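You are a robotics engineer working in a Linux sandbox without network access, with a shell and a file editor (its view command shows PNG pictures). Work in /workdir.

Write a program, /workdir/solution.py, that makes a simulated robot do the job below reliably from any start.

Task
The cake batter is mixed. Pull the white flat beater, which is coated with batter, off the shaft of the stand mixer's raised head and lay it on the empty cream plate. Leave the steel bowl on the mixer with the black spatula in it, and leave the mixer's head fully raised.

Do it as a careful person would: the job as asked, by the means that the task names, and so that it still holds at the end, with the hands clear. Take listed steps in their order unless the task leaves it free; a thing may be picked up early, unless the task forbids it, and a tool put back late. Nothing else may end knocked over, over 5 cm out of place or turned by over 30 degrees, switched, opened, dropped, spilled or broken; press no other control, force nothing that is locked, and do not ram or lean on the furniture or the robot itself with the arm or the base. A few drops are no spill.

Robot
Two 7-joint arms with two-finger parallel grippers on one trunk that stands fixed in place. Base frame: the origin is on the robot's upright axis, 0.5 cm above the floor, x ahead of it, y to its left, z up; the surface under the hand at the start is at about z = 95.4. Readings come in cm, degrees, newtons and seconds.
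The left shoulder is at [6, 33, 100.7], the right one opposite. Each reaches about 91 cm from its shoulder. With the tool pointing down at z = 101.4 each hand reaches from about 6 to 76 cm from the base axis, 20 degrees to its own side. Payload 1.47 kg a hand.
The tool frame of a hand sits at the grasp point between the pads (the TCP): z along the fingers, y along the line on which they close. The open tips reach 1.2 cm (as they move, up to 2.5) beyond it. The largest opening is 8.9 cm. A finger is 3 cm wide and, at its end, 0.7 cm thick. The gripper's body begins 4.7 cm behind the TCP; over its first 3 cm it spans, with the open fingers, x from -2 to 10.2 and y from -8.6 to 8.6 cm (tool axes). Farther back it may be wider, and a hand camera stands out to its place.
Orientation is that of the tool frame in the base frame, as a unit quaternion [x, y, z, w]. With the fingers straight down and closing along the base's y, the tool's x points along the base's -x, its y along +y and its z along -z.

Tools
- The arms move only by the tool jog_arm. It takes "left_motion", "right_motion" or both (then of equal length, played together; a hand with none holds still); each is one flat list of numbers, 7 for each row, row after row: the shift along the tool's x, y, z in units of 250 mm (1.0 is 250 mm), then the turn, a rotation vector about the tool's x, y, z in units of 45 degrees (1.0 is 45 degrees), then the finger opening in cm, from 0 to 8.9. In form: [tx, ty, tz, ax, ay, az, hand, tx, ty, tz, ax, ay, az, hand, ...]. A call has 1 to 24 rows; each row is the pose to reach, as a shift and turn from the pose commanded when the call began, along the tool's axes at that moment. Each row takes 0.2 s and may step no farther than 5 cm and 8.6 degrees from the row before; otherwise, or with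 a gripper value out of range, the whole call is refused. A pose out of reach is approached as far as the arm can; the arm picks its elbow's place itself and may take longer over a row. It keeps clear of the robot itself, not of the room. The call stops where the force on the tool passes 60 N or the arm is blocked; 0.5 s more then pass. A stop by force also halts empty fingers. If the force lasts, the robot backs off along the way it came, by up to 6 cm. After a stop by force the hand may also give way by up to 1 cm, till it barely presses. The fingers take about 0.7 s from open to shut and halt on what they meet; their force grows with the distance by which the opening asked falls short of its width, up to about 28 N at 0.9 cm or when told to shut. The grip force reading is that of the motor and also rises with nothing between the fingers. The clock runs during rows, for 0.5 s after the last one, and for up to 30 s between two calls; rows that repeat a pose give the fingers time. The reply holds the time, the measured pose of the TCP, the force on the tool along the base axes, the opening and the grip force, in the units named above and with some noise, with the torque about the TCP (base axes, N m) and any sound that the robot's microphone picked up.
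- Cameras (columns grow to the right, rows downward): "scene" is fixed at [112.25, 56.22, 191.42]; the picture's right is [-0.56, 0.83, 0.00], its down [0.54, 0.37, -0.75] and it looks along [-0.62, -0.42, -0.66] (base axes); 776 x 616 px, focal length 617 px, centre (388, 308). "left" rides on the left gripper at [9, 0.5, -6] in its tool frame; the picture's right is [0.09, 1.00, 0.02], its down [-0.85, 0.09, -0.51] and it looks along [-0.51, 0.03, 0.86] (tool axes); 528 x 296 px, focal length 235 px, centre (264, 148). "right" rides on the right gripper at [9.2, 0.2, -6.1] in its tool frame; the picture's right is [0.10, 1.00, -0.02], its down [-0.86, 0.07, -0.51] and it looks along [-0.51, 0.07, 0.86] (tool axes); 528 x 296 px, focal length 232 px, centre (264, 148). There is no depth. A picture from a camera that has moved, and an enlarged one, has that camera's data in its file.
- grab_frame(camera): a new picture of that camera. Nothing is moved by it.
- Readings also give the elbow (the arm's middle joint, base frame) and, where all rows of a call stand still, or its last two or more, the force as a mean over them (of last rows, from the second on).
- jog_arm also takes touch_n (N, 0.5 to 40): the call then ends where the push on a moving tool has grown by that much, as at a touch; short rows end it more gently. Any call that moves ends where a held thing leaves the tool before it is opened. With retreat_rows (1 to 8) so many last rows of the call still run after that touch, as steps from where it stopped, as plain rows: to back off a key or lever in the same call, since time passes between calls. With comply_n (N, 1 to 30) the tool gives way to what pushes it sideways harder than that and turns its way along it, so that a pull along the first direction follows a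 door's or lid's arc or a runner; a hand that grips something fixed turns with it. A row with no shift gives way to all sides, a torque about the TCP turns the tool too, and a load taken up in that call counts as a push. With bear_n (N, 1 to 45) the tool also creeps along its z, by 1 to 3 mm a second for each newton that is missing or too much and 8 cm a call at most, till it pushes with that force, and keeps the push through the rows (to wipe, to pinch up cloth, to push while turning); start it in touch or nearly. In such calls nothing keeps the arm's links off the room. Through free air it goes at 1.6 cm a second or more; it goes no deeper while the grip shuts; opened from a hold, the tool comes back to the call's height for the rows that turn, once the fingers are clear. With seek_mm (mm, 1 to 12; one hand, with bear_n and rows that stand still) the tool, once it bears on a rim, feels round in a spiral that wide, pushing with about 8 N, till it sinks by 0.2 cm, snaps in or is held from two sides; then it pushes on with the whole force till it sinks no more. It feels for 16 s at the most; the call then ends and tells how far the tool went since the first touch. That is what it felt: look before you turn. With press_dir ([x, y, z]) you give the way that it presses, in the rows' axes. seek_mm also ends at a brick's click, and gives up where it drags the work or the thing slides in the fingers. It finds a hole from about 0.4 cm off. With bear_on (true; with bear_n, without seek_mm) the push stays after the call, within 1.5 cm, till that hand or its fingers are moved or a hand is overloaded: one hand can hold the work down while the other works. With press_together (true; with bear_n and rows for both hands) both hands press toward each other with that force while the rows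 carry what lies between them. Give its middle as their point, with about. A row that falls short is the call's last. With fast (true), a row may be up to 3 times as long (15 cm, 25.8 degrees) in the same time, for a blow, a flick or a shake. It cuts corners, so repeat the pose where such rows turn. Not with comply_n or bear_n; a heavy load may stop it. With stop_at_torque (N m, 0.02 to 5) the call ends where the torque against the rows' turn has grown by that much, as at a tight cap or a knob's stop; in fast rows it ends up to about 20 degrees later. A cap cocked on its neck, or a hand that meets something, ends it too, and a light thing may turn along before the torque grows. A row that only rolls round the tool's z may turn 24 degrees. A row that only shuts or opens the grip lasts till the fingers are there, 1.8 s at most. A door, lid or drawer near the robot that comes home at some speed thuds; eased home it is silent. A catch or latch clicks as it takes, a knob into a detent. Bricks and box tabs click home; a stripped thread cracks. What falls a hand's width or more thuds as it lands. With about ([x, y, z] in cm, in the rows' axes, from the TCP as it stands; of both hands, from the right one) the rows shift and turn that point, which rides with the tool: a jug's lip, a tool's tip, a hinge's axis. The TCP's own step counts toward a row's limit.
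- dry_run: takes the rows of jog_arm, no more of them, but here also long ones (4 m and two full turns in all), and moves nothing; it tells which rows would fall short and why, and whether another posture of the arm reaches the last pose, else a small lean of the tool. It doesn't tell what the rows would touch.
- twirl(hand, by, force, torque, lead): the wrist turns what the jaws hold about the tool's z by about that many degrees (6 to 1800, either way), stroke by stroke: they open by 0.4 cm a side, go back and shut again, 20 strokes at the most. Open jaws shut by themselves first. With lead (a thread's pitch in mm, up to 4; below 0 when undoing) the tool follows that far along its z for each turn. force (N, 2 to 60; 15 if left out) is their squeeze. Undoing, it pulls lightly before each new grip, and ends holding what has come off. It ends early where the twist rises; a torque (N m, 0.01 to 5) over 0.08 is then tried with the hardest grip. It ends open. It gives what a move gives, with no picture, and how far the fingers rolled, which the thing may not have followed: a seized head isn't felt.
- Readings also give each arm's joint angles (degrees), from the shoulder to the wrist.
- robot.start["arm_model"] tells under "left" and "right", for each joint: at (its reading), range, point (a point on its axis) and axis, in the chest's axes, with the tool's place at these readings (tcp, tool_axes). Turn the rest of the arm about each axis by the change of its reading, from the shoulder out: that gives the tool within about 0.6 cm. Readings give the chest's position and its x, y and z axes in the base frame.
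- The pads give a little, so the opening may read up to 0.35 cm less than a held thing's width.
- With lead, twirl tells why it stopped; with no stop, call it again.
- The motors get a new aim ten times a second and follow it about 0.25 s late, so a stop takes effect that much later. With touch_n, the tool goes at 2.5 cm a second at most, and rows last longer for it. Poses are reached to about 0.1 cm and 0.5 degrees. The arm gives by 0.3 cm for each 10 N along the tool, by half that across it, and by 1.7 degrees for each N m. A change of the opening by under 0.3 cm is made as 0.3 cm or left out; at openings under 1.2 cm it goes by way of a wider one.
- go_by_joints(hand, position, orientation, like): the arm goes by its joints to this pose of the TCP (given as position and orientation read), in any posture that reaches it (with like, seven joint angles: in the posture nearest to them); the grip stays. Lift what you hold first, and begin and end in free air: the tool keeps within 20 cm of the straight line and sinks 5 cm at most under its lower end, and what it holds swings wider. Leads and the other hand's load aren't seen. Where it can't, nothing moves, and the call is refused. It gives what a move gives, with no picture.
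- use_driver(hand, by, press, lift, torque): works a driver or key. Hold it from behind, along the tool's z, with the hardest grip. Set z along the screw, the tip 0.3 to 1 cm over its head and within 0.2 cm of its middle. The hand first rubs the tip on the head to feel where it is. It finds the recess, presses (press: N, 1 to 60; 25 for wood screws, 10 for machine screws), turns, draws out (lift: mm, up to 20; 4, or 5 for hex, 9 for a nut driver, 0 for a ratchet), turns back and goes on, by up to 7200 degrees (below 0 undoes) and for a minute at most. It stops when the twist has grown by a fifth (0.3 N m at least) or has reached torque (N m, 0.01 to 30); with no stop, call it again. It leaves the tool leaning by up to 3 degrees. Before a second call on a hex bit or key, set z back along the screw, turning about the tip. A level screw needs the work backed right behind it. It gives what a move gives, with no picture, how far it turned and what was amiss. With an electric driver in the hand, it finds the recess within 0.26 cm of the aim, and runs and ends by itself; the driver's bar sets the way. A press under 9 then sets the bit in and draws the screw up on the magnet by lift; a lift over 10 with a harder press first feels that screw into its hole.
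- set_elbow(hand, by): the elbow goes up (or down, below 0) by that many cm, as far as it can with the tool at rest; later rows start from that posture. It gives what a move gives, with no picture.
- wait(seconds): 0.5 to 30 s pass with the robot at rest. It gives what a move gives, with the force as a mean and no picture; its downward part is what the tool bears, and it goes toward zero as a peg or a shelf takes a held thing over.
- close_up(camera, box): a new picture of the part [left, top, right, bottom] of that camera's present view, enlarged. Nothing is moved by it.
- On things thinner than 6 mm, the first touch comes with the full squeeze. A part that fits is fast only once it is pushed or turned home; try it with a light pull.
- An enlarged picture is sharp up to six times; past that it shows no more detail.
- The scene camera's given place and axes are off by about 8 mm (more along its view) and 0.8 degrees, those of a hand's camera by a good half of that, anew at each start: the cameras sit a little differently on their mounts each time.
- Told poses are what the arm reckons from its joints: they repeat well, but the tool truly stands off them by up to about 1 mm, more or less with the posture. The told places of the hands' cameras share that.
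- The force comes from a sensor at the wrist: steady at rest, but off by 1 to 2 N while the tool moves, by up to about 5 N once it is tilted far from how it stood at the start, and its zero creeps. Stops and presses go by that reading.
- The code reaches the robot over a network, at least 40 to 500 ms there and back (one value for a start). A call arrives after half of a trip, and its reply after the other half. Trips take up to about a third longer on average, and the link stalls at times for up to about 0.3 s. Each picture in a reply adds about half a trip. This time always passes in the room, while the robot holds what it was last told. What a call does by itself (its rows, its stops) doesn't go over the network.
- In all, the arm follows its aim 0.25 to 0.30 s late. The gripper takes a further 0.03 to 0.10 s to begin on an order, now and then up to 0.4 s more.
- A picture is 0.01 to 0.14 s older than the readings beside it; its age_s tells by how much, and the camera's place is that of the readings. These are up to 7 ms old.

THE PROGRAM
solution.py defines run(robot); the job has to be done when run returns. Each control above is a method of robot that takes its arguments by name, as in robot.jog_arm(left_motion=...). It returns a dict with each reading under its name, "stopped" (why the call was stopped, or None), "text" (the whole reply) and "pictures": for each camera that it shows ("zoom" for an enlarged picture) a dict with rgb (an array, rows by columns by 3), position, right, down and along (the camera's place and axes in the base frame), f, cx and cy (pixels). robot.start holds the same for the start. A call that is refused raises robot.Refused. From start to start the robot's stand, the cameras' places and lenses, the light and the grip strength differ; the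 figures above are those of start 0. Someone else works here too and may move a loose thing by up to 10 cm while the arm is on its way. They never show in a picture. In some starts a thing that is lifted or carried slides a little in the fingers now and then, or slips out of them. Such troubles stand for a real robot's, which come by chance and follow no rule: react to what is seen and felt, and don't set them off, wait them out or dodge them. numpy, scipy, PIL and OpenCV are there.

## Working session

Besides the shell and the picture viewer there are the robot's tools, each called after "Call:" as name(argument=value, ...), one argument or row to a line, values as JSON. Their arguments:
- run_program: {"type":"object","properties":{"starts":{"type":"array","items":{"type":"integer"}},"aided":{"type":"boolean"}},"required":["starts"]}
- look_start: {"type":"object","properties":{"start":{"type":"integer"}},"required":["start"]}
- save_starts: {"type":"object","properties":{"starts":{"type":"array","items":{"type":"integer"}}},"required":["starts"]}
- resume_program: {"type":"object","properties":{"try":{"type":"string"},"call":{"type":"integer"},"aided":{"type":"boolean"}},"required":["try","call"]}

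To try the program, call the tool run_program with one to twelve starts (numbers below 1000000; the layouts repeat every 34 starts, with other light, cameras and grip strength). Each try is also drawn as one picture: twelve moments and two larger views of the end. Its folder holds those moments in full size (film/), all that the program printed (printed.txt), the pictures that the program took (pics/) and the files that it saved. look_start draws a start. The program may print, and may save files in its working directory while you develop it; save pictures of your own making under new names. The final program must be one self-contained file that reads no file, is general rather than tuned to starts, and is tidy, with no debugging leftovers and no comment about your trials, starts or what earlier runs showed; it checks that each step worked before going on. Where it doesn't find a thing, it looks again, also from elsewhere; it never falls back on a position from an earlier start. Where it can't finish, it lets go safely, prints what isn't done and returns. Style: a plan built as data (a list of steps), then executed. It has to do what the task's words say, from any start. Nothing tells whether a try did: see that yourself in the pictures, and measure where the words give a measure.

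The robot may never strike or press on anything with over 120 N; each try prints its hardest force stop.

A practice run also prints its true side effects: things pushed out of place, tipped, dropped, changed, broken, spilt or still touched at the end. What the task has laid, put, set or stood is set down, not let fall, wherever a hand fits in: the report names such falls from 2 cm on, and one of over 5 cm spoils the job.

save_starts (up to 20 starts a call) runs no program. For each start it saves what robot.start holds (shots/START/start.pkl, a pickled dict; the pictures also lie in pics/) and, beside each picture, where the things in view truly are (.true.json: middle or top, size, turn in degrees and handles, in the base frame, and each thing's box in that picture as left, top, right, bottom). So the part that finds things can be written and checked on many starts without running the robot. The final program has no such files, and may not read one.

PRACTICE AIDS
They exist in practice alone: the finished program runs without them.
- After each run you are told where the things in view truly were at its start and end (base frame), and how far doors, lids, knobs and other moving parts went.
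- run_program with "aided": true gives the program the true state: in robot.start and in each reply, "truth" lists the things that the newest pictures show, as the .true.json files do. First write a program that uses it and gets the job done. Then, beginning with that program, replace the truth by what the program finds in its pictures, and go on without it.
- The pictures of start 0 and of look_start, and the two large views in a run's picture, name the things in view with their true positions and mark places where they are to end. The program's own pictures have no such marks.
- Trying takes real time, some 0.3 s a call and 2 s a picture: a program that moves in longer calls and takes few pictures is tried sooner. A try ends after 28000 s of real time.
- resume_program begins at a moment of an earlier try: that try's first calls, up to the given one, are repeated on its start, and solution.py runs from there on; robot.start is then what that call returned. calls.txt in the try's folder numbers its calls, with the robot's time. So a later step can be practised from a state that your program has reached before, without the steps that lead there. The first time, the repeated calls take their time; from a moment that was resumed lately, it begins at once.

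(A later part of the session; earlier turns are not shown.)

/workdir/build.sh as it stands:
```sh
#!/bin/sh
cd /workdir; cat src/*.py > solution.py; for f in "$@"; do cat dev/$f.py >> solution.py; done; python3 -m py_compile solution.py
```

```bash
cd /workdir && sed -n 290,560p src/70_job.py; cat dev/wrap.py
```

```text
        plumb = np.degrees((np.arctan2(-z, x), np.arcsin(y)))
        grips = plumb + list(product((-8, 0, 8), (-24, -12, 0, 12, 24)))
        hands = (self.taker, self.other(self.taker))
        if not any(self.try_grips(hand, grips, plumb, (HOVER * Z,), self.room(-3)) for hand in hands):
            raise Trouble("the beater is out of reach")

    def approach_sleeve(self):
        """Bring the open fingers up to the sleeve, looking at it twice on the way."""
        hand, views = self.taker, []
        hand.set_fingers(FULL_OPENING)
        self.travel(hand, self.grip_postures[2])
        hand.settle()
        hand.calibrate()
        hand.opening = APPROACH_OPENING
        for back in (5.5, 4.5):
            views.append(hand.look())
            self.beater = self.measure_beater(self.beater, views, (0.4, 0.4, 0.4, 0, 2, 0, 0), 0.25)
            hand.way_out.insert(0, hand.pose)
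            hand.reach(backed(self.beater.grasp(*self.grip), back))
            hand.settle()

    def straddle_sleeve(self):
        if self.taker.glide(self.beater.grasp(*self.grip), 0.4, touch_n=6):
            raise Trouble("the fingers met something beside the sleeve")
        self.rest = self.taker.settle()

    def straddle_lying_sleeve(self):
        """Go down till the fingertips meet what the beater lies on."""
        grasp = self.beater.grasp(*self.grip)
        self.taker.set_fingers(3.2)
        self.taker.glide(grasp, 0.25, touch_n=4)
        if length(self.taker.pose[:3, 3] - grasp[:3, 3]) > 1.5:
            raise Trouble("the fingers did not get round the sleeve")

    def feel_for_hub(self):
        hand = self.taker
        hand.opening = 3
        hand.reach(backed(hand.pose, 0.5), 0.3)
        if not hand.glide(shifted(hand.pose, 2.8 * self.mixer.up_shaft), 0.12, touch_n=2.5):
            raise Trouble("the fingers did not meet the hub")
        hand.nudge(-0.15 * self.mixer.up_shaft)

    def grip_sleeve(self):
        hand = self.taker
        hand.set_fingers(0)
        self.grasp = hand.pose
        if abs(hand.reading("gripper_width") - 2 * self.beater.scale) > 0.4:
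            raise Trouble("the fingers did not close on the sleeve")

    def take_hold(self, stage):
        self.taker.held, self.taker.way_out, self.stage = self.beater.moved(np.linalg.inv(self.grasp)), [], stage

    def drawn(self):
        """How the pads have moved since they closed on the sleeve."""
        return apply(self.taker.pose, GRIP_AHEAD * Z) - apply(self.grasp, GRIP_AHEAD * Z)

    def draw(self, by, tilt=0):
        """Draw the gripped sleeve a little down the shaft, giving way sideways; tells the pull and the way made."""
        hand, up = self.taker, self.mixer.up_shaft
        load = hand.reading("contact_force") - self.rest
        side = load - (load @ up) * up - SIDE_FORCE[hand.name] * self.mixer.across
        load = hand.nudge(side / (1.5 * ARM_STIFFNESS) - by * up, tilt) - self.rest
        if hand.is_empty():
            raise Trouble("the fingers slid off the sleeve")
        return load @ up, -self.drawn() @ up

    def offset_hub(self):
        """Levering drags the hub round a little, so turn it as far the other way first."""
        for _ in range(16):
            load = self.taker.nudge(0.06 * self.mixer.across) - self.rest
            if self.drawn() @ self.mixer.across > 0.03 or length(load) > 15:
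                return

    def lever(self):
        """Rock the fingers on the hub's edge, which unseats the beater with no more pull than the head bears."""
        pull = gone = angle = 0
        for mark in (0.6, 0.8, 1.0, 1.2):
            while gone < mark and angle < 25 and length(self.taker.reading("moment")) < 3:
                pull, gone = self.draw((LONE_PULL - pull) / 20, 0.9)
                angle += 0.9
            for _ in range(4):
                if gone > 1 and pull < 3:
                    return
                pull, gone = self.draw((LONE_PULL - pull) / 20, -1.5)
                angle -= 1.5

    def pull(self):
        """Draw the beater down the shaft till it hangs free; if it sticks, push it home again before giving up."""
        hand = self.taker
        limit, way = (STEADIED_PULL, PULL_LENGTH) if hand is self.right else (LONE_PULL + 1, PULL_LENGTH + 1.5)
        pull, gone = self.draw(0.15)
        for _ in range(45):
            if gone > way - 0.3 or pull > limit:
                break
            pull, gone = self.draw(0.15 if gone < 1.5 else way - gone)
        if pull > 2 or gone < 2:
            for _ in range(4):
                hand.nudge((hand.reading("contact_force") - self.rest) / ARM_STIFFNESS - self.drawn())
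            raise Trouble("the beater did not come off")
        self.take_hold(Stage.UNDER_HEAD)

    def lift_clear(self):
        hand, below = self.taker, self.taker.pose
        if hand.glide(shifted(below, self.lift()), 0.5, touch_n=8):
            hand.glide(shifted(below, -self.mixer.up_shaft), 0.5, touch_n=8)
            raise Trouble("the beater catches on something")
        self.stage = Stage.HELD

    def pick_up(self):
        self.take_hold(Stage.HELD)
        self.taker.reach(shifted(self.taker.pose, HOVER * Z), 0.5, touch_n=8)

    # ---- laying it on the plate

    def layings(self, held):
        """Tool poses in which the beater lies about flat and just meets the plate, and how poor each of them is."""
        inward = unit((self.taker.arm.points[0] - self.plate.place) * (1, 1, 0))
        heading, nod, bank, short = np.transpose(
            list(product(range(0, 360, 15), (0, 6), (-24, -12, 0, 12, 24), (0, 1.5, 3))))
        axes = turn(Z, heading) @ turn(X, nod) @ turn(Y, bank + 90 * np.sign(held.frame[2, 0]))
        tools = (pose(axes, self.plate.place + np.outer(short, inward))
                 @ np.linalg.inv(pose(held.frame[:3, :3], held.middle())))
        sink = np.minimum(self.plate.gap(tools, held.balls()), self.plate.gap(tools, gripper_balls(2 * held.scale + 1)))
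        fall = np.maximum(0.4 * self.plate.scale - sink, 0)
        kept = (tools[:, :3, 2] @ inward < 0.3) & (fall < 3.5)
        return shifted(tools, np.outer(-sink, Z))[kept], (60 * fall + 40 * short)[kept]

    def make_way(self):
        """The free hand leaves the room over the plate to the other one."""
        hand, (_, y, z) = self.other(self.taker), self.plate.place
        aside = 28 if hand is self.left else -28
        self.face(hand, self.plate.place, [(x, y + aside, z + up) for x in (36, 30) for up in (34, 42)])

    def carry(self):
        """Hover over the plate. A beater that hangs askew is to meet it tip first and pivot back as the hand sinks."""
        hand, held = self.taker, self.taker.held
        space = Space(hand.arm, hand.carried()[:3], self.room(6), hand.load())
        swung = 90 + np.degrees(np.arctan2(held.frame[0, 1], -held.frame[2, 1]))
        aims = (min(swung, 20), 30, 0) if swung < 105 else (max(swung, 160), 170, 180)
        for back in swung - np.array(aims):
            tools, costs = self.layings(held.swung(-back))
            for batch in np.array_split(np.argsort(costs), len(costs) // 80 + 1)[:len(costs)]:
                paths = held.arcs(tools[batch], back)
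                routes = np.stack([paths[:, -1], paths[:, 0], shifted(paths[:, 0], HOVER * Z)], 1)
                choice = space.choose(routes, costs[batch], hand.joints, 1.0, 10)
                if choice:
                    self.laying = paths[choice[0]]
                    self.travel(hand, choice[1][2])
                    return
        raise Trouble("the plate is out of reach")

    def line_up(self):
        """Aim anew if the plate has been moved or the beater has shifted in the fingers."""
        for _ in range(4):
            self.taker.settle()
            if not any([self.beater_has_shifted(), self.plate_has_moved()]):
                return
            self.carry()

    def lower(self):
        hand, end = self.taker, self.laying[-1]
        hand.way_out = [hand.pose]
        for tool in self.laying:
            target = shifted(tool, max(end[2, 3] + 2 - tool[2, 3], 0) * Z)
            if length(target[:3, 3] - hand.pose[:3, 3]) > 0.7:
                hand.glide(target, 0.5, touch_n=6)
        if not hand.glide(shifted(end, -3 * Z), 0.25, touch_n=4) or hand.pose[2, 3] > end[2, 3] + 3:
            raise Trouble("the plate was not felt where it was seen")

    def check_plate(self):
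        if self.plate_has_moved():
            raise Trouble("the plate is no longer where it was")

    def let_go(self):
        hand = self.taker
        self.beater, hand.held, self.stage = hand.held.moved(hand.pose), None, Stage.LOOSE
        hand.opening = hand.reading("gripper_width") + 1
        hand.nudge(0.25 * Z)
        hand.way_out = [backed(hand.pose, 4), shifted(backed(hand.pose, 8), 8 * Z)]
        hand.withdraw()

    def put_down_short(self):
        """When giving up: set a held beater down as near to the plate as the arm can."""
        for _ in range(5):
            if not self.taker.held:
                return
            with suppress(Trouble):
                self.carry()
                self.lower()
                self.let_go()
            inward = unit((self.taker.arm.points[0] - self.plate.place) * (1, 1, 0))
            self.plate = self.plate.moved(pose(place=4 * inward))


# ---------------------------------------------------------------- the plan

Step = namedtuple("Step", "stage name action taker", defaults=[None])

# A step is taken while the beater is at its stage and, where it names one, if that hand takes the beater.
PLAN = [
    Step(Stage.ON_SHAFT, "find the mixer", Job.find_mixer),
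    Step(Stage.ON_SHAFT, "find the plate", Job.find_plate),
    Step(Stage.ON_SHAFT, "choose a grip", Job.choose_grip),
    Step(Stage.ON_SHAFT, "steady the mixer's head", Job.steady_head, "right"),
    Step(Stage.ON_SHAFT, "reach for the beater's sleeve", Job.approach_sleeve),
    Step(Stage.ON_SHAFT, "put the fingers round the sleeve", Job.straddle_sleeve),
    Step(Stage.ON_SHAFT, "feel for the hub", Job.feel_for_hub, "left"),
    Step(Stage.ON_SHAFT, "grip the sleeve", Job.grip_sleeve),
    Step(Stage.ON_SHAFT, "ease the hub round", Job.offset_hub, "left"),
    Step(Stage.ON_SHAFT, "ease the beater out of its seat", Job.lever, "left"),
    Step(Stage.ON_SHAFT, "pull the beater off", Job.pull),
    Step(Stage.UNDER_HEAD, "let go of the head", Job.release_head, "right"),
    Step(Stage.UNDER_HEAD, "lift the beater clear", Job.lift_clear),
    Step(Stage.ASTRAY, "look at the stray beater", Job.find_beater),
    Step(Stage.ASTRAY, "choose a grip on it", Job.choose_grip_from_above),
    Step(Stage.ASTRAY, "make way", Job.make_way),
    Step(Stage.ASTRAY, "reach for it", Job.approach_sleeve),
    Step(Stage.ASTRAY, "lower the fingers round its sleeve", Job.straddle_lying_sleeve),
    Step(Stage.ASTRAY, "grip the sleeve again", Job.grip_sleeve),
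    Step(Stage.ASTRAY, "pick the beater up", Job.pick_up),
    Step(Stage.HELD, "see how the beater is held", Job.measure_held),
    Step(Stage.HELD, "make way", Job.make_way, "left"),
    Step(Stage.HELD, "carry the beater to the plate", Job.carry),
    Step(Stage.HELD, "line it up", Job.line_up),
    Step(Stage.HELD, "lower it onto the plate", Job.lower),
    Step(Stage.HELD, "see that the plate is under it", Job.check_plate),
    Step(Stage.HELD, "let go of it", Job.let_go),
    Step(Stage.LOOSE, "find the beater", Job.find_beater),
    Step(Stage.LOOSE, "see it lie on the plate", Job.check_beater),
    Step(Stage.ON_PLATE, "see that the head is fully raised", Job.check_head),
]


def execute(plan, job):
    """Take the steps that apply, in order; tells whether all of them worked."""
    for step in plan:
        if step.stage is job.stage and step.taker in (None, job.taker.name):
            try:
                step.action(job)
            except Trouble as trouble:
                print(f"could not {step.name}: {trouble}")
                job.back_off()
                return False
    return True


def run(robot):
    job = Job(robot)
    if any(execute(PLAN, job) for _ in range(ATTEMPTS)):
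        print("done: the beater lies on the plate")
    elif job.stage is Stage.ON_PLATE:
        print("not done: the mixer's head is not fully raised")
    else:
        job.put_down_short()
        print(f"not done: the beater is {job.stage.value}")


# ======== dev logging
import pickle, time
DEV = dict(T={}, fits=[], log=open('dev_log.txt', 'w'), step='')
def dlog(*a):
    print(*a, file=DEV['log'], flush=True)
np.set_printoptions(precision=2, suppress=True, linewidth=200)
_call = Link.call
def call(self, control, **a):
    try: r = _call(self, control, **a)
    except Trouble as e:
        dlog('   REFUSED', e, a.get('like')); raise
    DEV['n'] = DEV.get('n', 0) + 1
    for t in r.get('truth') or []: DEV['T'][t['name']] = t
    h = a.get('hand') or ('left' if 'left_motion' in a else 'right' if 'right_motion' in a else None)
    extra = [x[:60] for x in r['text'].split('\n') if not x.startswith(('left_', 'right_', 'chest', 't:', 'left joints', 'right joints')) and 'of its own' not in x]
    DEV.setdefault('calls', []).append((DEV['step'], control, a, {k: v for k, v in r.items() if k not in ('pictures',)}))
    now = {t['name']: t for t in r.get('truth') or []}
    job = DEV.get('job')
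    if job is not None and h == job.taker.name and 'flat beater' in now:
        P = job.taker.pose; c = apply(np.linalg.inv(P), now['flat beater']['centre'])
        if length(c) < 12: extra = ['IN', c.round(1), 'g', (-P[2, :3]).round(1)] + extra
    for nm, t in now.items():
        c0 = DEV.setdefault('c0', {}).setdefault((nm, tuple(t.get('size', ()))), t['centre'])
        if not any(w in nm for w in ('beater', 'biscuit', 'cookie')) and length(np.subtract(c0, t['centre'])) > 0.6:
            dlog('  TROUBLE? MOVED', nm, c0, t['centre'], 't', r['t']); DEV['c0'][nm, tuple(t.get('size', ()))] = t['centre']
    for nm in ('beater shaft', 'mixer head'):
        if nm in now and now[nm]['now'] != DEV.get(nm): DEV[nm] = now[nm]['now']; extra = [nm.split()[1].upper(), DEV[nm]] + extra
    if control == 'go_by_joints':
        d = np.abs(np.array(r[h + '_joint angles']) - a['like']).max()
        dlog('   .', DEV['n'], 'JUMP' if d > 15 else 'hop', h, '%.0f' % d, np.round(a['like']), r[h + '_position'], r[h + '_gripper_width'], *extra)
    elif control == 'jog_arm' and ('pull' in DEV['step'] or 'ease' in DEV['step']):
        R = job.mixer.head.frame[:3, :3]; DEV.setdefault('p0', np.array(r[h + '_position']))
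        dlog('   ', DEV['n'], 'PULL d', (r[h + '_position'] - DEV['p0']) @ R, 'F', ((r[h + '_contact_force'] - job.rest[:3]) @ R).round(1), 'M', r[h + '_moment'] @ R, 'w', r[h + '_gripper_width'], *extra)
    elif control == 'jog_arm':
        dlog('   ', DEV['n'], h[0], r[h + '_position'], 'F', r[h + '_contact_force'], 'M', r[h + '_moment'], 'w', r[h + '_gripper_width'], r[h + '_grip_force'], *extra)
    elif extra and control == 'wait': dlog('   wait', *extra)
    return r
Link.call = call
_best_fit = best_fit
def best_fit(outline, views, guesses, spread, tolerances, about=None):
    r = _best_fit(outline, views, guesses, spread, tolerances, about)
    import sys
    return record(sys._getframe(1).f_code.co_name, views, r, guesses, about)
def record(who, views, r, guesses, about):
    T = DEV['T']; err = ''
    if 'mixer' in who and 'flat beater' in T:
        m = Mixer(r[0], r[1]); b = T['flat beater']
        err = (m.head.frame[:3, :3].T @ (m.seated.middle() - b['centre']), 'hd %.1f' % (np.degrees(np.arctan2(r[0][1, 0], r[0][0, 0])) - b['yaw'] + 48), 's %.3f' % (r[1] / b['size'][2] * 15.03))
    elif 'plate' in who:
        err = (r[0][:3, 3],)
        if 'cream side plate' in T:
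            p = T['cream side plate']; err = (r[0][:3, 3] - [*p['centre'][:2], p['foot_top_z'][1]], 's %.3f' % (r[1] / p['size'][0] * 21))
    elif who == 'calibrate': err = (r[0][:3, 3],)
    elif who == 'align': err = ((r[0] - guesses[0][0])[:3, 3],)
    elif 'head' not in who:
        F = r[0]; err = (Beater(F, r[1]).middle(), 'n', F[:3, 0])
        if 'flat beater' in T:
            b = T['flat beater']
            err = (F[:3, :3].T @ (Beater(F, r[1]).middle() - b['centre']), 'tilt %.1f' % (np.degrees(np.arccos(-F[2, 1])) - b['tilt']), 'yaw %.1f' % ((np.degrees(np.arctan2(-F[1, 2], -F[0, 2])) - b['yaw'] + 180) % 360 - 180))
    dlog('  FIT', who, r[2], *err)
    DEV['fits'].append(dict(who=who, step=DEV['step'], views=[dict(rgb=v.rgb, slack=v.slack, f=v.f, centre=v.centre, frame=v.frame) for v in views], result=r, T=dict(T), guesses=guesses, about=about, taker=DEV['job'].taker.name, readings={k: v for k, v in DEV['job'].link.readings.items() if k not in ('pictures', 'truth')}))
    return r
def logged(name, step):
    def f(job, *a, **k):
        DEV['step'] = name; DEV['job'] = job; t = time.process_time(); dlog('STEP', name, 't', job.link.readings['t'])
        try: return step(job, *a, **k)
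        except Trouble as e:
            dlog('  TROUBLE', e); raise
        finally:
            dlog('  cpu %.1f' % (time.process_time() - t), job.grip if 'grip' in name else '')
    return f
PLAN = [s._replace(action=logged(s.name, s.action)) for s in PLAN]
_mh = Job.spot_held
def mh(self):
    DEV['seen'] = []; before = self.taker.held
    h = _mh(self)
    if h is None: dlog('  TROUBLE? held not seen')
    r, h = h, h or before
    b = h.moved(self.taker.pose)
    record('measure_held', DEV['seen'], (b.frame, b.scale, np.array([blade_evidence([v], b.frame[None], b.scale, 0.2)[0] for v in DEV['seen']])), [(before.frame, before.scale)], None)
    dlog('  FIT   pitch %.0f roll %.0f' % (-np.degrees(np.arctan2(-h.frame[2, 1], -h.frame[0, 1])), np.degrees(np.arcsin(-h.frame[1, 0]))), 'grip at', apply(np.linalg.inv(h.frame), GRIP_AHEAD * Z))
    return r
Job.spot_held = mh
_look = Camera.look
def look(self, *a, **k):
    v = _look(self, *a, **k); DEV.setdefault('seen', []).append(v); return v
Camera.look = look
_run = run
def run(robot):
    try: _run(robot)
    finally: pickle.dump(DEV['fits'], open('fits.pkl', 'wb')); pickle.dump(DEV.get('calls'), open('calls.pkl', 'wb'))
```

```bash
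cd /workdir && ./build.sh wrap res3
```

```text
(no output)
```

Call:
resume_program(
  try="056_start3470",
  call=99,
  aided=true,
)

```text
start 3470: the program ran to its end; ended at 214 s after 67 calls; force stops 0; side effects: none; picture: runs/058_start3470/film.png
truly, at the start (base frame, cm): flat beater middle [76.1, 27.4, 126.0], turned 50.0 degrees; cream side plate middle [80.6, -9.0, 98.3], turned 51.0 degrees; vanilla bottle cap middle [54.9, -62.6, 114.7], turned 176.0 degrees; vanilla bottle middle [54.9, -62.6, 105.6], turned 176.0 degrees; wire whisk middle [69.9, -31.2, 99.0], turned 69.0 degrees
truly, at the end (base frame, cm): flat beater middle [82.9, -9.3, 98.9], turned -63.0 degrees; cream side plate middle [82.9, -7.8, 98.3], turned 47.0 degrees; rubber spatula middle [73.4, 19.6, 113.5], turned -109.0 degrees; plastic chopping board middle [72.7, -14.5, 96.7], turned 85.0 degrees; vanilla bottle cap middle [54.9, -62.6, 114.7], turned 176.0 degrees; steel mixing bowl middle [76.1, 26.0, 108.6], turned 84.0 degrees; beater shaft middle [75.9, 34.3, 130.5], turned to -0.6 degrees (shut 0.0, open 360.0); wire whisk middle [69.9, -31.2, 99.0], turned 69.0 degrees; mixer gear hub middle [75.9, 35.3, 133.0], turned to -0.3 degrees (shut 0.0, open 360.0); vanilla bottle middle [54.9, -62.6, 105.6], turned 176.0 degrees
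truly, parts that move: mixer gear hub turns from 0 (shut) to 360 (open) degrees: 0 at the start, -1.1 to 0.2 on the way, -0.3 at the end; beater shaft turns from 0 (shut) to 360 (open) degrees: 0 at the start, -2.7 to 0.6 on the way, -0.6 at the end; mixer head turns from 0 (shut) to 57 (open) degrees: 57 at the start, 56.8 to 57 on the way, 57 at the end; mixer speed dial turns from 0 (shut) to 180 (open) degrees: 0 at the start, 0 to 0 on the way, 0 at the end
could not see that the plate is under it: the plate is no longer where it was
done: the beater lies on the plate
```

```bash
cd /workdir && cat dev/lg.sh; grep -v "^  cpu" runs/058_start3470/dev_log.txt | cut -c1-190 | sed -n 1,90p
```

```text
#!/bin/sh
sed -n "/STEP $2/,/STEP ${3:-zzz}/p" /workdir/runs/$1/dev_log.txt | grep -E "IN|SHAFT|HEAD|STEP|FIT|PULL|TROUBLE|JUMP|cpu.*\("| sed -E '/PULL/s/ IN .*\]//; /PULL/!s/ M \[[^]]*\]//; s/hop (right|left) ([0-9]+) \[[^]]*\]/hop \2/' | cut -c1-140
STEP see how the beater is held t 135.1
  FIT measure_held [0.53 0.44 0.52] [ 0.05 -0.22  0.03] tilt -0.2 yaw 0.0
  FIT   pitch -97 roll 17 grip at [ 1.42 -0.07 -0.5 ]
STEP make way t 135.1
   . 5 hop right 0 [-37. -24.  18.  87.  27.  95. 134.] [44.65, -30.96, 131.66] 8.88
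STEP carry the beater to the plate t 140.3
   . 7 hop left 2 [ 39.  44. -34.  38.  34.  59.  54.] [75.92, -2.23, 120.52] 1.92 SHAFT -0.6 IN [ 0.7 -0.   8.1] g [-0.3 -0.7  0.7]
STEP line it up t 141.9
  FIT measure_held [0.49 0.36 0.25] [-0.04 -0.03 -0.02] tilt 0.2 yaw 0.6
  FIT   pitch -97 roll 17 grip at [ 1.5  -0.28 -0.49]
  FIT spot_plate [0.6  0.73 0.87] [ 0.07 -0.03 -0.15] s 1.010
STEP lower it onto the plate t 143.0
    16 l [75.95, -2.28, 111.57] F [0.6, 0.0, -2.8] M [0.0, 0.13, -0.05] w 1.92 24.8 IN [0.8 0.  8.1] g [-0.3 -0.7  0.7]
    17 l [74.23, -4.33, 110.33] F [0.5, 0.1, -2.5] M [0.01, 0.11, -0.03] w 1.92 25.0 IN [ 0.7 -0.   8.1] g [-0.3 -0.7  0.7]
    18 l [73.16, -6.07, 109.56] F [0.5, 0.1, -2.8] M [-0.03, 0.13, -0.05] w 1.95 24.8 IN [1.9 0.  8.1] g [-0.3 -0.7  0.7] stopped in row 6 (left hand): the force on the tool changed 
  TROUBLE? MOVED cream side plate [80.6, -9.0, 98.3] [81.7, -9.1, 98.3] t 157.1
    19 l [72.86, -7.57, 108.51] F [0.7, 0.1, -2.6] M [-0.02, 0.15, -0.04] w 1.95 25.5 IN [2.9 0.  8. ] g [-0.3 -0.7  0.7] stopped in row 6 (left hand): the force on the tool changed 
  TROUBLE? MOVED cream side plate [81.7, -9.1, 98.3] [82.6, -8.3, 98.3] t 159.8
    20 l [72.49, -10.77, 105.26] F [0.3, -1.4, 1.5] M [0.06, -0.27, -0.17] w 2.0 24.8 IN [5.1 0.1 7. ] g [-0.3 -0.7  0.7]
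    21 l [73.24, -12.11, 103.62] F [-0.1, -0.7, 0.1] M [0.06, -0.07, -0.06] w 2.0 24.3 IN [6.  0.  6.1] g [-0.2 -0.6  0.7]
    22 l [74.37, -12.89, 103.8] F [0.7, 0.1, -2.8] M [-0.11, 0.18, -0.05] w 2.0 25.2 IN [6.1 0.  6. ] g [-0.2 -0.7  0.7]
    23 l [74.47, -12.87, 102.57] F [0.4, -0.4, -0.9] M [-0.02, 0.03, -0.04] w 2.0 24.9 IN [6.4 0.  5.7] g [-0.3 -0.7  0.7] stopped in row 8 (left hand): the force on the tool changed 
STEP see that the plate is under it t 165.7
  FIT spot_plate [0.21 0.47 0.69] [-0.04  0.14 -0.15] s 1.010
  TROUBLE the plate is no longer where it was
    27 l [75.87, -2.19, 120.41] F [0.1, -0.2, -2.4] M [-0.06, 0.15, 0.0] w 2.0 25.1 IN [6.3 0.  5.8] g [-0.3 -0.7  0.7]
STEP see how the beater is held t 171.5
  FIT measure_held [0.59 0.03 0.62] [-0.16  0.11 -0.08] tilt -1.0 yaw 0.9
  FIT   pitch -38 roll 33 grip at [ 0.23  0.55 -0.13]
STEP make way t 171.5
   . 32 hop right 0 [-37. -25.  18.  88.  27.  94. 136.] [44.77, -30.07, 131.82] 8.88
STEP carry the beater to the plate t 176.6
   . 34 hop left 1 [ 46.  42. -29.  54.  34.  45.  57.] [74.21, -8.81, 113.93] 2.0 IN [ 6.2 -0.   5.8] g [-0.1 -0.7  0.7]
STEP line it up t 177.9
  FIT measure_held [0.51 0.01 0.51] [ 0.03 -0.03 -0.  ] tilt -0.2 yaw 0.6
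  FIT   pitch -40 roll 32 grip at [ 0.21  0.56 -0.14]
  FIT spot_plate [0.49 0.75 0.7 ] [ 0.09 -0.05 -0.15] s 1.010
STEP lower it onto the plate t 179.0
    43 l [74.28, -8.75, 104.98] F [1.0, 0.1, -1.2] M [0.0, -0.07, -0.05] w 2.0 24.7 IN [ 6.  -0.1  6.2] g [-0.1 -0.7  0.7]
    44 l [74.24, -9.34, 104.29] F [0.0, -0.4, -0.4] M [-0.01, -0.13, -0.08] w 1.95 24.8 IN [6.2 0.1 5.9] g [-0.1 -0.7  0.7]
    45 l [74.79, -10.21, 103.91] F [0.7, 0.5, -1.7] M [-0.05, 0.03, -0.02] w 1.95 24.8 IN [6.3 0.  5.7] g [-0.1 -0.7  0.7]
    46 l [75.23, -11.2, 103.94] F [0.9, 0.6, -1.6] M [-0.05, -0.01, -0.04] w 1.95 24.6 IN [6.4 0.1 5.7] g [-0.1 -0.7  0.7]
  TROUBLE? MOVED cream side plate [82.6, -8.3, 98.3] [83.0, -7.8, 98.3] t 195.2
    47 l [75.37, -11.27, 101.9] F [1.2, -0.5, 0.4] M [-0.08, 0.01, -0.09] w 1.92 25.0 IN [7.  0.1 4.8] g [-0.1 -0.7  0.7] stopped in row 11 (left hand): the force on the tool changed
STEP see that the plate is under it t 195.2
  FIT spot_plate [0.17 0.44 0.74] [-0.29  0.43 -0.15] s 1.010
STEP let go of it t 195.2
    51 l [75.4, -11.25, 102.21] F [1.3, 0.4, 0.1] M [-0.04, -0.03, -0.03] w 2.88 0.1 IN [ 6.2 -0.3  5.7] g [-0.1 -0.7  0.7]
    52 l [73.07, -9.51, 104.95] F [0.8, -0.2, -1.0] M [-0.07, -0.01, -0.04] w 2.88 0.1 IN [ 6.3 -0.2  9.7] g [-0.1 -0.7  0.7]
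    53 l [71.04, -7.67, 115.8] F [0.4, -0.5, -0.7] M [-0.01, -0.01, 0.01] w 2.88 0.0
STEP find the beater t 202.3
    54 l [70.99, -7.65, 115.81] F [0.6, 0.2, -0.6] M [-0.08, 0.01, -0.06] w 8.88 0.2
   . 55 hop left 1 [ 49.  24. -24.  72.  14.  41.  54.] [68.77, -5.7, 118.46] 8.88
   . 56 hop left 1 [ 50.  17. -20.  78.  -2.  40.  51.] [66.2, -4.2, 121.3] 8.88
   . 57 hop left 4 [ 50.   9. -16.  84. -18.  39.  47.] [63.19, -3.27, 124.54] 8.88
   . 58 hop left 7 [ 50.   1. -12.  90. -35.  38.  44.] [59.72, -2.71, 128.18] 8.88
  FIT measure_beater [0.79 0.77] [-0.52  0.    0.07] tilt -1.7 yaw -0.1
STEP see it lie on the plate t 210.6
  FIT spot_plate [0.93 0.73 0.93] [ 0.09  0.15 -0.15] s 1.010
STEP see that the head is fully raised t 210.6
```

View /workdir/runs/058_start3470/film.png

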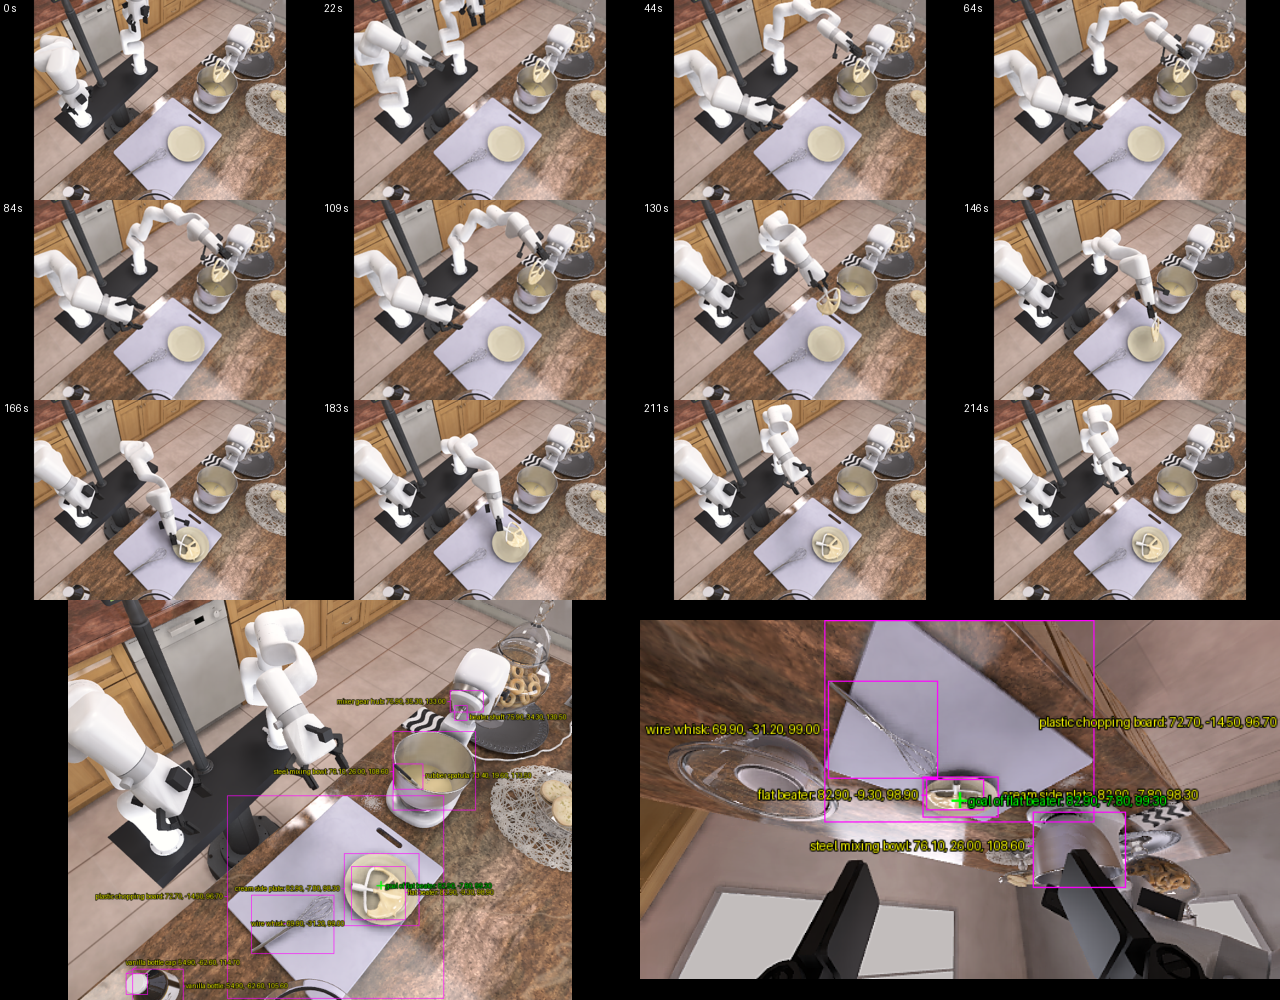

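Call:
resume_program(
  try="056_start3463",
  call=95,
  aided=true,
)

```text
start 3463: the program ran to its end; ended at 204 s after 49 calls; force stops 0; side effects: none; picture: runs/059_start3463/film.png
truly, at the start (base frame, cm): flat beater middle [65.5, 19.9, 128.2], turned 63.0 degrees; cream side plate middle [79.9, -17.9, 100.2], turned -85.0 degrees; mixer head middle [60.7, 38.3, 131.6], turned to 57.0 degrees (shut 0.0, open 57.0); striped dish cloth middle [43.9, 48.6, 98.2], its own corners [[52.2, 41.8, 98.0], [52.2, 42.5, 98.2], [51.9, 42.5, 98.4], [51.5, 42.0, 98.6]], 26% lying open; beater shaft middle [63.7, 26.7, 132.8], turned to -0.0 degrees (shut 0.0, open 360.0); mixer gear hub middle [63.5, 27.7, 135.3], turned to -0.0 degrees (shut 0.0, open 360.0); stand mixer middle [63.3, 28.2, 110.3], turned 104.0 degrees; ring biscuit middle [52.3, 62.6, 115.8], turned 61.0 degrees; ring biscuit middle [56.8, 59.8, 115.2], turned -138.0 degrees; ring biscuit middle [53.2, 61.9, 112.0], turned -108.0 degrees; mixer speed dial middle [67.9, 40.9, 133.4], turned to 0.0 degrees (shut 0.0, open 180.0); ring biscuit middle [48.4, 65.7, 112.6], turned -134.0 degrees; ring biscuit middle [54.4, 63.3, 114.5], turned 126.0 degrees; ring biscuit middle [56.9, 62.5, 116.0], turned 98.0 degrees; steel mixing bowl middle [65.8, 18.5, 110.6], turned 96.0 degrees; rubber spatula middle [64.6, 11.5, 115.6], turned -96.0 degrees
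truly, at the end (base frame, cm): flat beater middle [80.4, -17.7, 100.5], turned -26.0 degrees; cream side plate middle [79.8, -17.5, 100.2], turned -83.0 degrees; mixer gear hub middle [63.5, 27.7, 135.3], turned to 3.5 degrees (shut 0.0, open 360.0); beater shaft middle [63.6, 26.6, 132.8], turned to 8.4 degrees (shut 0.0, open 360.0); mixer head middle [60.7, 38.3, 131.6], turned to 57.0 degrees (shut 0.0, open 57.0); plastic chopping board middle [71.6, -22.2, 98.5], turned 98.0 degrees; mixer speed dial middle [67.8, 40.9, 133.4], turned to 0.0 degrees (shut 0.0, open 180.0); rubber spatula middle [64.6, 11.6, 115.5], turned -96.0 degrees; wire whisk middle [73.2, -45.0, 100.7], turned 59.0 degrees; steel mixing bowl middle [65.8, 18.5, 110.6], turned 96.0 degrees
truly, parts that move: mixer head turns from 0 (shut) to 57 (open) degrees: 57 at the start, 57 to 57 on the way, 57 at the end; beater shaft turns from 0 (shut) to 360 (open) degrees: -0 at the start, -0 to 11.1 on the way, 8.4 at the end; mixer gear hub turns from 0 (shut) to 360 (open) degrees: -0 at the start, -0 to 4.6 on the way, 3.5 at the end; mixer speed dial turns from 0 (shut) to 180 (open) degrees: 0 at the start, 0 to 0 on the way, 0 at the end
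done: the beater lies on the plate
```

Call:
resume_program(
  try="056_start3467",
  call=118,
  aided=true,
)

```text
start 3467: the program ran to its end; ended at 206 s after 43 calls; force stops 0; side effects: none; picture: runs/060_start3467/film.png
truly, at the start (base frame, cm): flat beater middle [67.6, 20.9, 128.6], turned 50.0 degrees; cream side plate middle [73.4, -15.2, 100.3], turned 12.0 degrees; mixer head middle [67.0, 39.9, 132.0], turned to 57.0 degrees (shut 0.0, open 57.0); beater shaft middle [67.4, 27.9, 133.1], turned to -0.0 degrees (shut 0.0, open 360.0); mixer gear hub middle [67.4, 28.9, 135.7], turned to -0.0 degrees (shut 0.0, open 360.0); striped dish cloth middle [52.7, 53.8, 98.4], its own corners [[59.4, 45.3, 98.2], [59.6, 45.9, 98.3], [59.3, 46.0, 98.5], [58.7, 45.6, 98.7]], 26% lying open; rubber spatula middle [64.9, 12.8, 115.8], turned -109.0 degrees; wire whisk middle [63.2, -41.7, 100.8], turned 75.0 degrees; stand mixer middle [67.3, 29.4, 110.5], turned 92.0 degrees; steel mixing bowl middle [67.7, 19.4, 110.9], turned 84.0 degrees; plastic chopping board middle [64.4, -21.9, 98.7], turned 85.0 degrees; mixer speed dial middle [74.6, 41.0, 133.8], turned to -0.0 degrees (shut 0.0, open 180.0); vanilla bottle middle [55.5, -67.5, 107.7], turned 149.0 degrees
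truly, at the end (base frame, cm): flat beater middle [74.0, -16.7, 101.0], turned -60.0 degrees; cream side plate middle [73.4, -15.1, 100.3], turned 11.0 degrees; rubber spatula middle [64.9, 12.8, 115.8], turned -109.0 degrees; plastic chopping board middle [64.4, -21.9, 98.7], turned 85.0 degrees; steel mixing bowl middle [67.7, 19.4, 110.9], turned 84.0 degrees; beater shaft middle [67.4, 27.9, 133.1], turned to 1.5 degrees (shut 0.0, open 360.0); mixer gear hub middle [67.4, 28.9, 135.7], turned to 0.6 degrees (shut 0.0, open 360.0); wire whisk middle [63.2, -41.7, 100.8], turned 75.0 degrees; stand mixer middle [67.3, 29.4, 110.5], turned 92.0 degrees; vanilla bottle middle [55.5, -67.5, 107.7], turned 149.0 degrees
truly, parts that move: mixer head turns from 0 (shut) to 57 (open) degrees: 57 at the start, 56.8 to 57 on the way, 57 at the end; beater shaft turns from 0 (shut) to 360 (open) degrees: -0 at the start, -4.2 to 1.6 on the way, 1.5 at the end; mixer gear hub turns from 0 (shut) to 360 (open) degrees: -0 at the start, -1.7 to 0.7 on the way, 0.6 at the end; mixer speed dial turns from 0 (shut) to 180 (open) degrees: -0 at the start, -0 to -0 on the way, 0 at the end
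done: the beater lies on the plate
```

Call:
resume_program(
  try="056_start290",
  call=92,
  aided=true,
)

```text
start 290: the program ran to its end; ended at 171 s after 39 calls; force stops 0; side effects: none; picture: runs/061_start290/film.png
truly, at the start (base frame, cm): flat beater middle [66.7, 17.6, 126.4], turned 52.0 degrees; cream side plate middle [75.8, -19.1, 98.6], turned 8.0 degrees; mixer head middle [65.5, 36.4, 129.7], turned to 57.0 degrees (shut 0.0, open 57.0); beater shaft middle [66.3, 24.5, 130.9], turned to 0.0 degrees (shut 0.0, open 360.0); mixer gear hub middle [66.2, 25.5, 133.5], turned to 0.0 degrees (shut 0.0, open 360.0); stand mixer middle [66.1, 26.0, 108.5], turned 94.0 degrees; mixer speed dial middle [72.9, 37.7, 131.6], turned to 0.0 degrees (shut 0.0, open 180.0); striped dish cloth middle [50.9, 49.5, 96.6], its own corners [[57.8, 41.4, 96.4], [58.0, 42.1, 96.5], [57.7, 42.1, 96.7], [57.1, 41.7, 96.9]], 26% lying open; rubber spatula middle [64.3, 9.5, 113.8], turned -107.0 degrees; steel mixing bowl middle [66.8, 16.1, 108.9], turned 86.0 degrees; ring biscuit middle [65.9, 58.9, 112.4], turned -149.0 degrees; ring biscuit middle [62.2, 62.2, 113.0], turned 50.0 degrees; ring biscuit middle [63.0, 61.4, 109.4], turned -119.0 degrees; ring biscuit middle [59.6, 65.2, 113.6], turned 13.0 degrees; ring biscuit middle [66.5, 61.3, 113.2], turned 88.0 degrees; ring biscuit middle [64.3, 62.5, 111.7], turned 116.0 degrees
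truly, at the end (base frame, cm): flat beater middle [75.9, -19.4, 99.0], turned -27.0 degrees; cream side plate middle [75.8, -19.1, 98.6], turned 7.0 degrees; mixer gear hub middle [66.2, 25.5, 133.5], turned to 3.0 degrees (shut 0.0, open 360.0); beater shaft middle [66.2, 24.5, 130.9], turned to 7.2 degrees (shut 0.0, open 360.0); mixer head middle [65.5, 36.4, 129.7], turned to 57.0 degrees (shut 0.0, open 57.0); mixer speed dial middle [72.9, 37.7, 131.6], turned to 0.0 degrees (shut 0.0, open 180.0); wire whisk middle [62.7, -42.6, 99.4], turned 71.0 degrees; plastic chopping board middle [65.0, -24.7, 96.9], turned 87.0 degrees; vanilla bottle cap middle [46.4, -68.5, 114.9], turned 93.0 degrees; rubber spatula middle [64.3, 9.6, 113.7], turned -107.0 degrees
truly, parts that move: mixer head turns from 0 (shut) to 57 (open) degrees: 57 at the start, 57 to 57 on the way, 57 at the end; beater shaft turns from 0 (shut) to 360 (open) degrees: 0 at the start, -0.1 to 7.2 on the way, 7.2 at the end; mixer gear hub turns from 0 (shut) to 360 (open) degrees: 0 at the start, 0 to 3 on the way, 3 at the end; mixer speed dial turns from 0 (shut) to 180 (open) degrees: 0 at the start, 0 to 0 on the way, 0 at the end
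done: the beater lies on the plate
```

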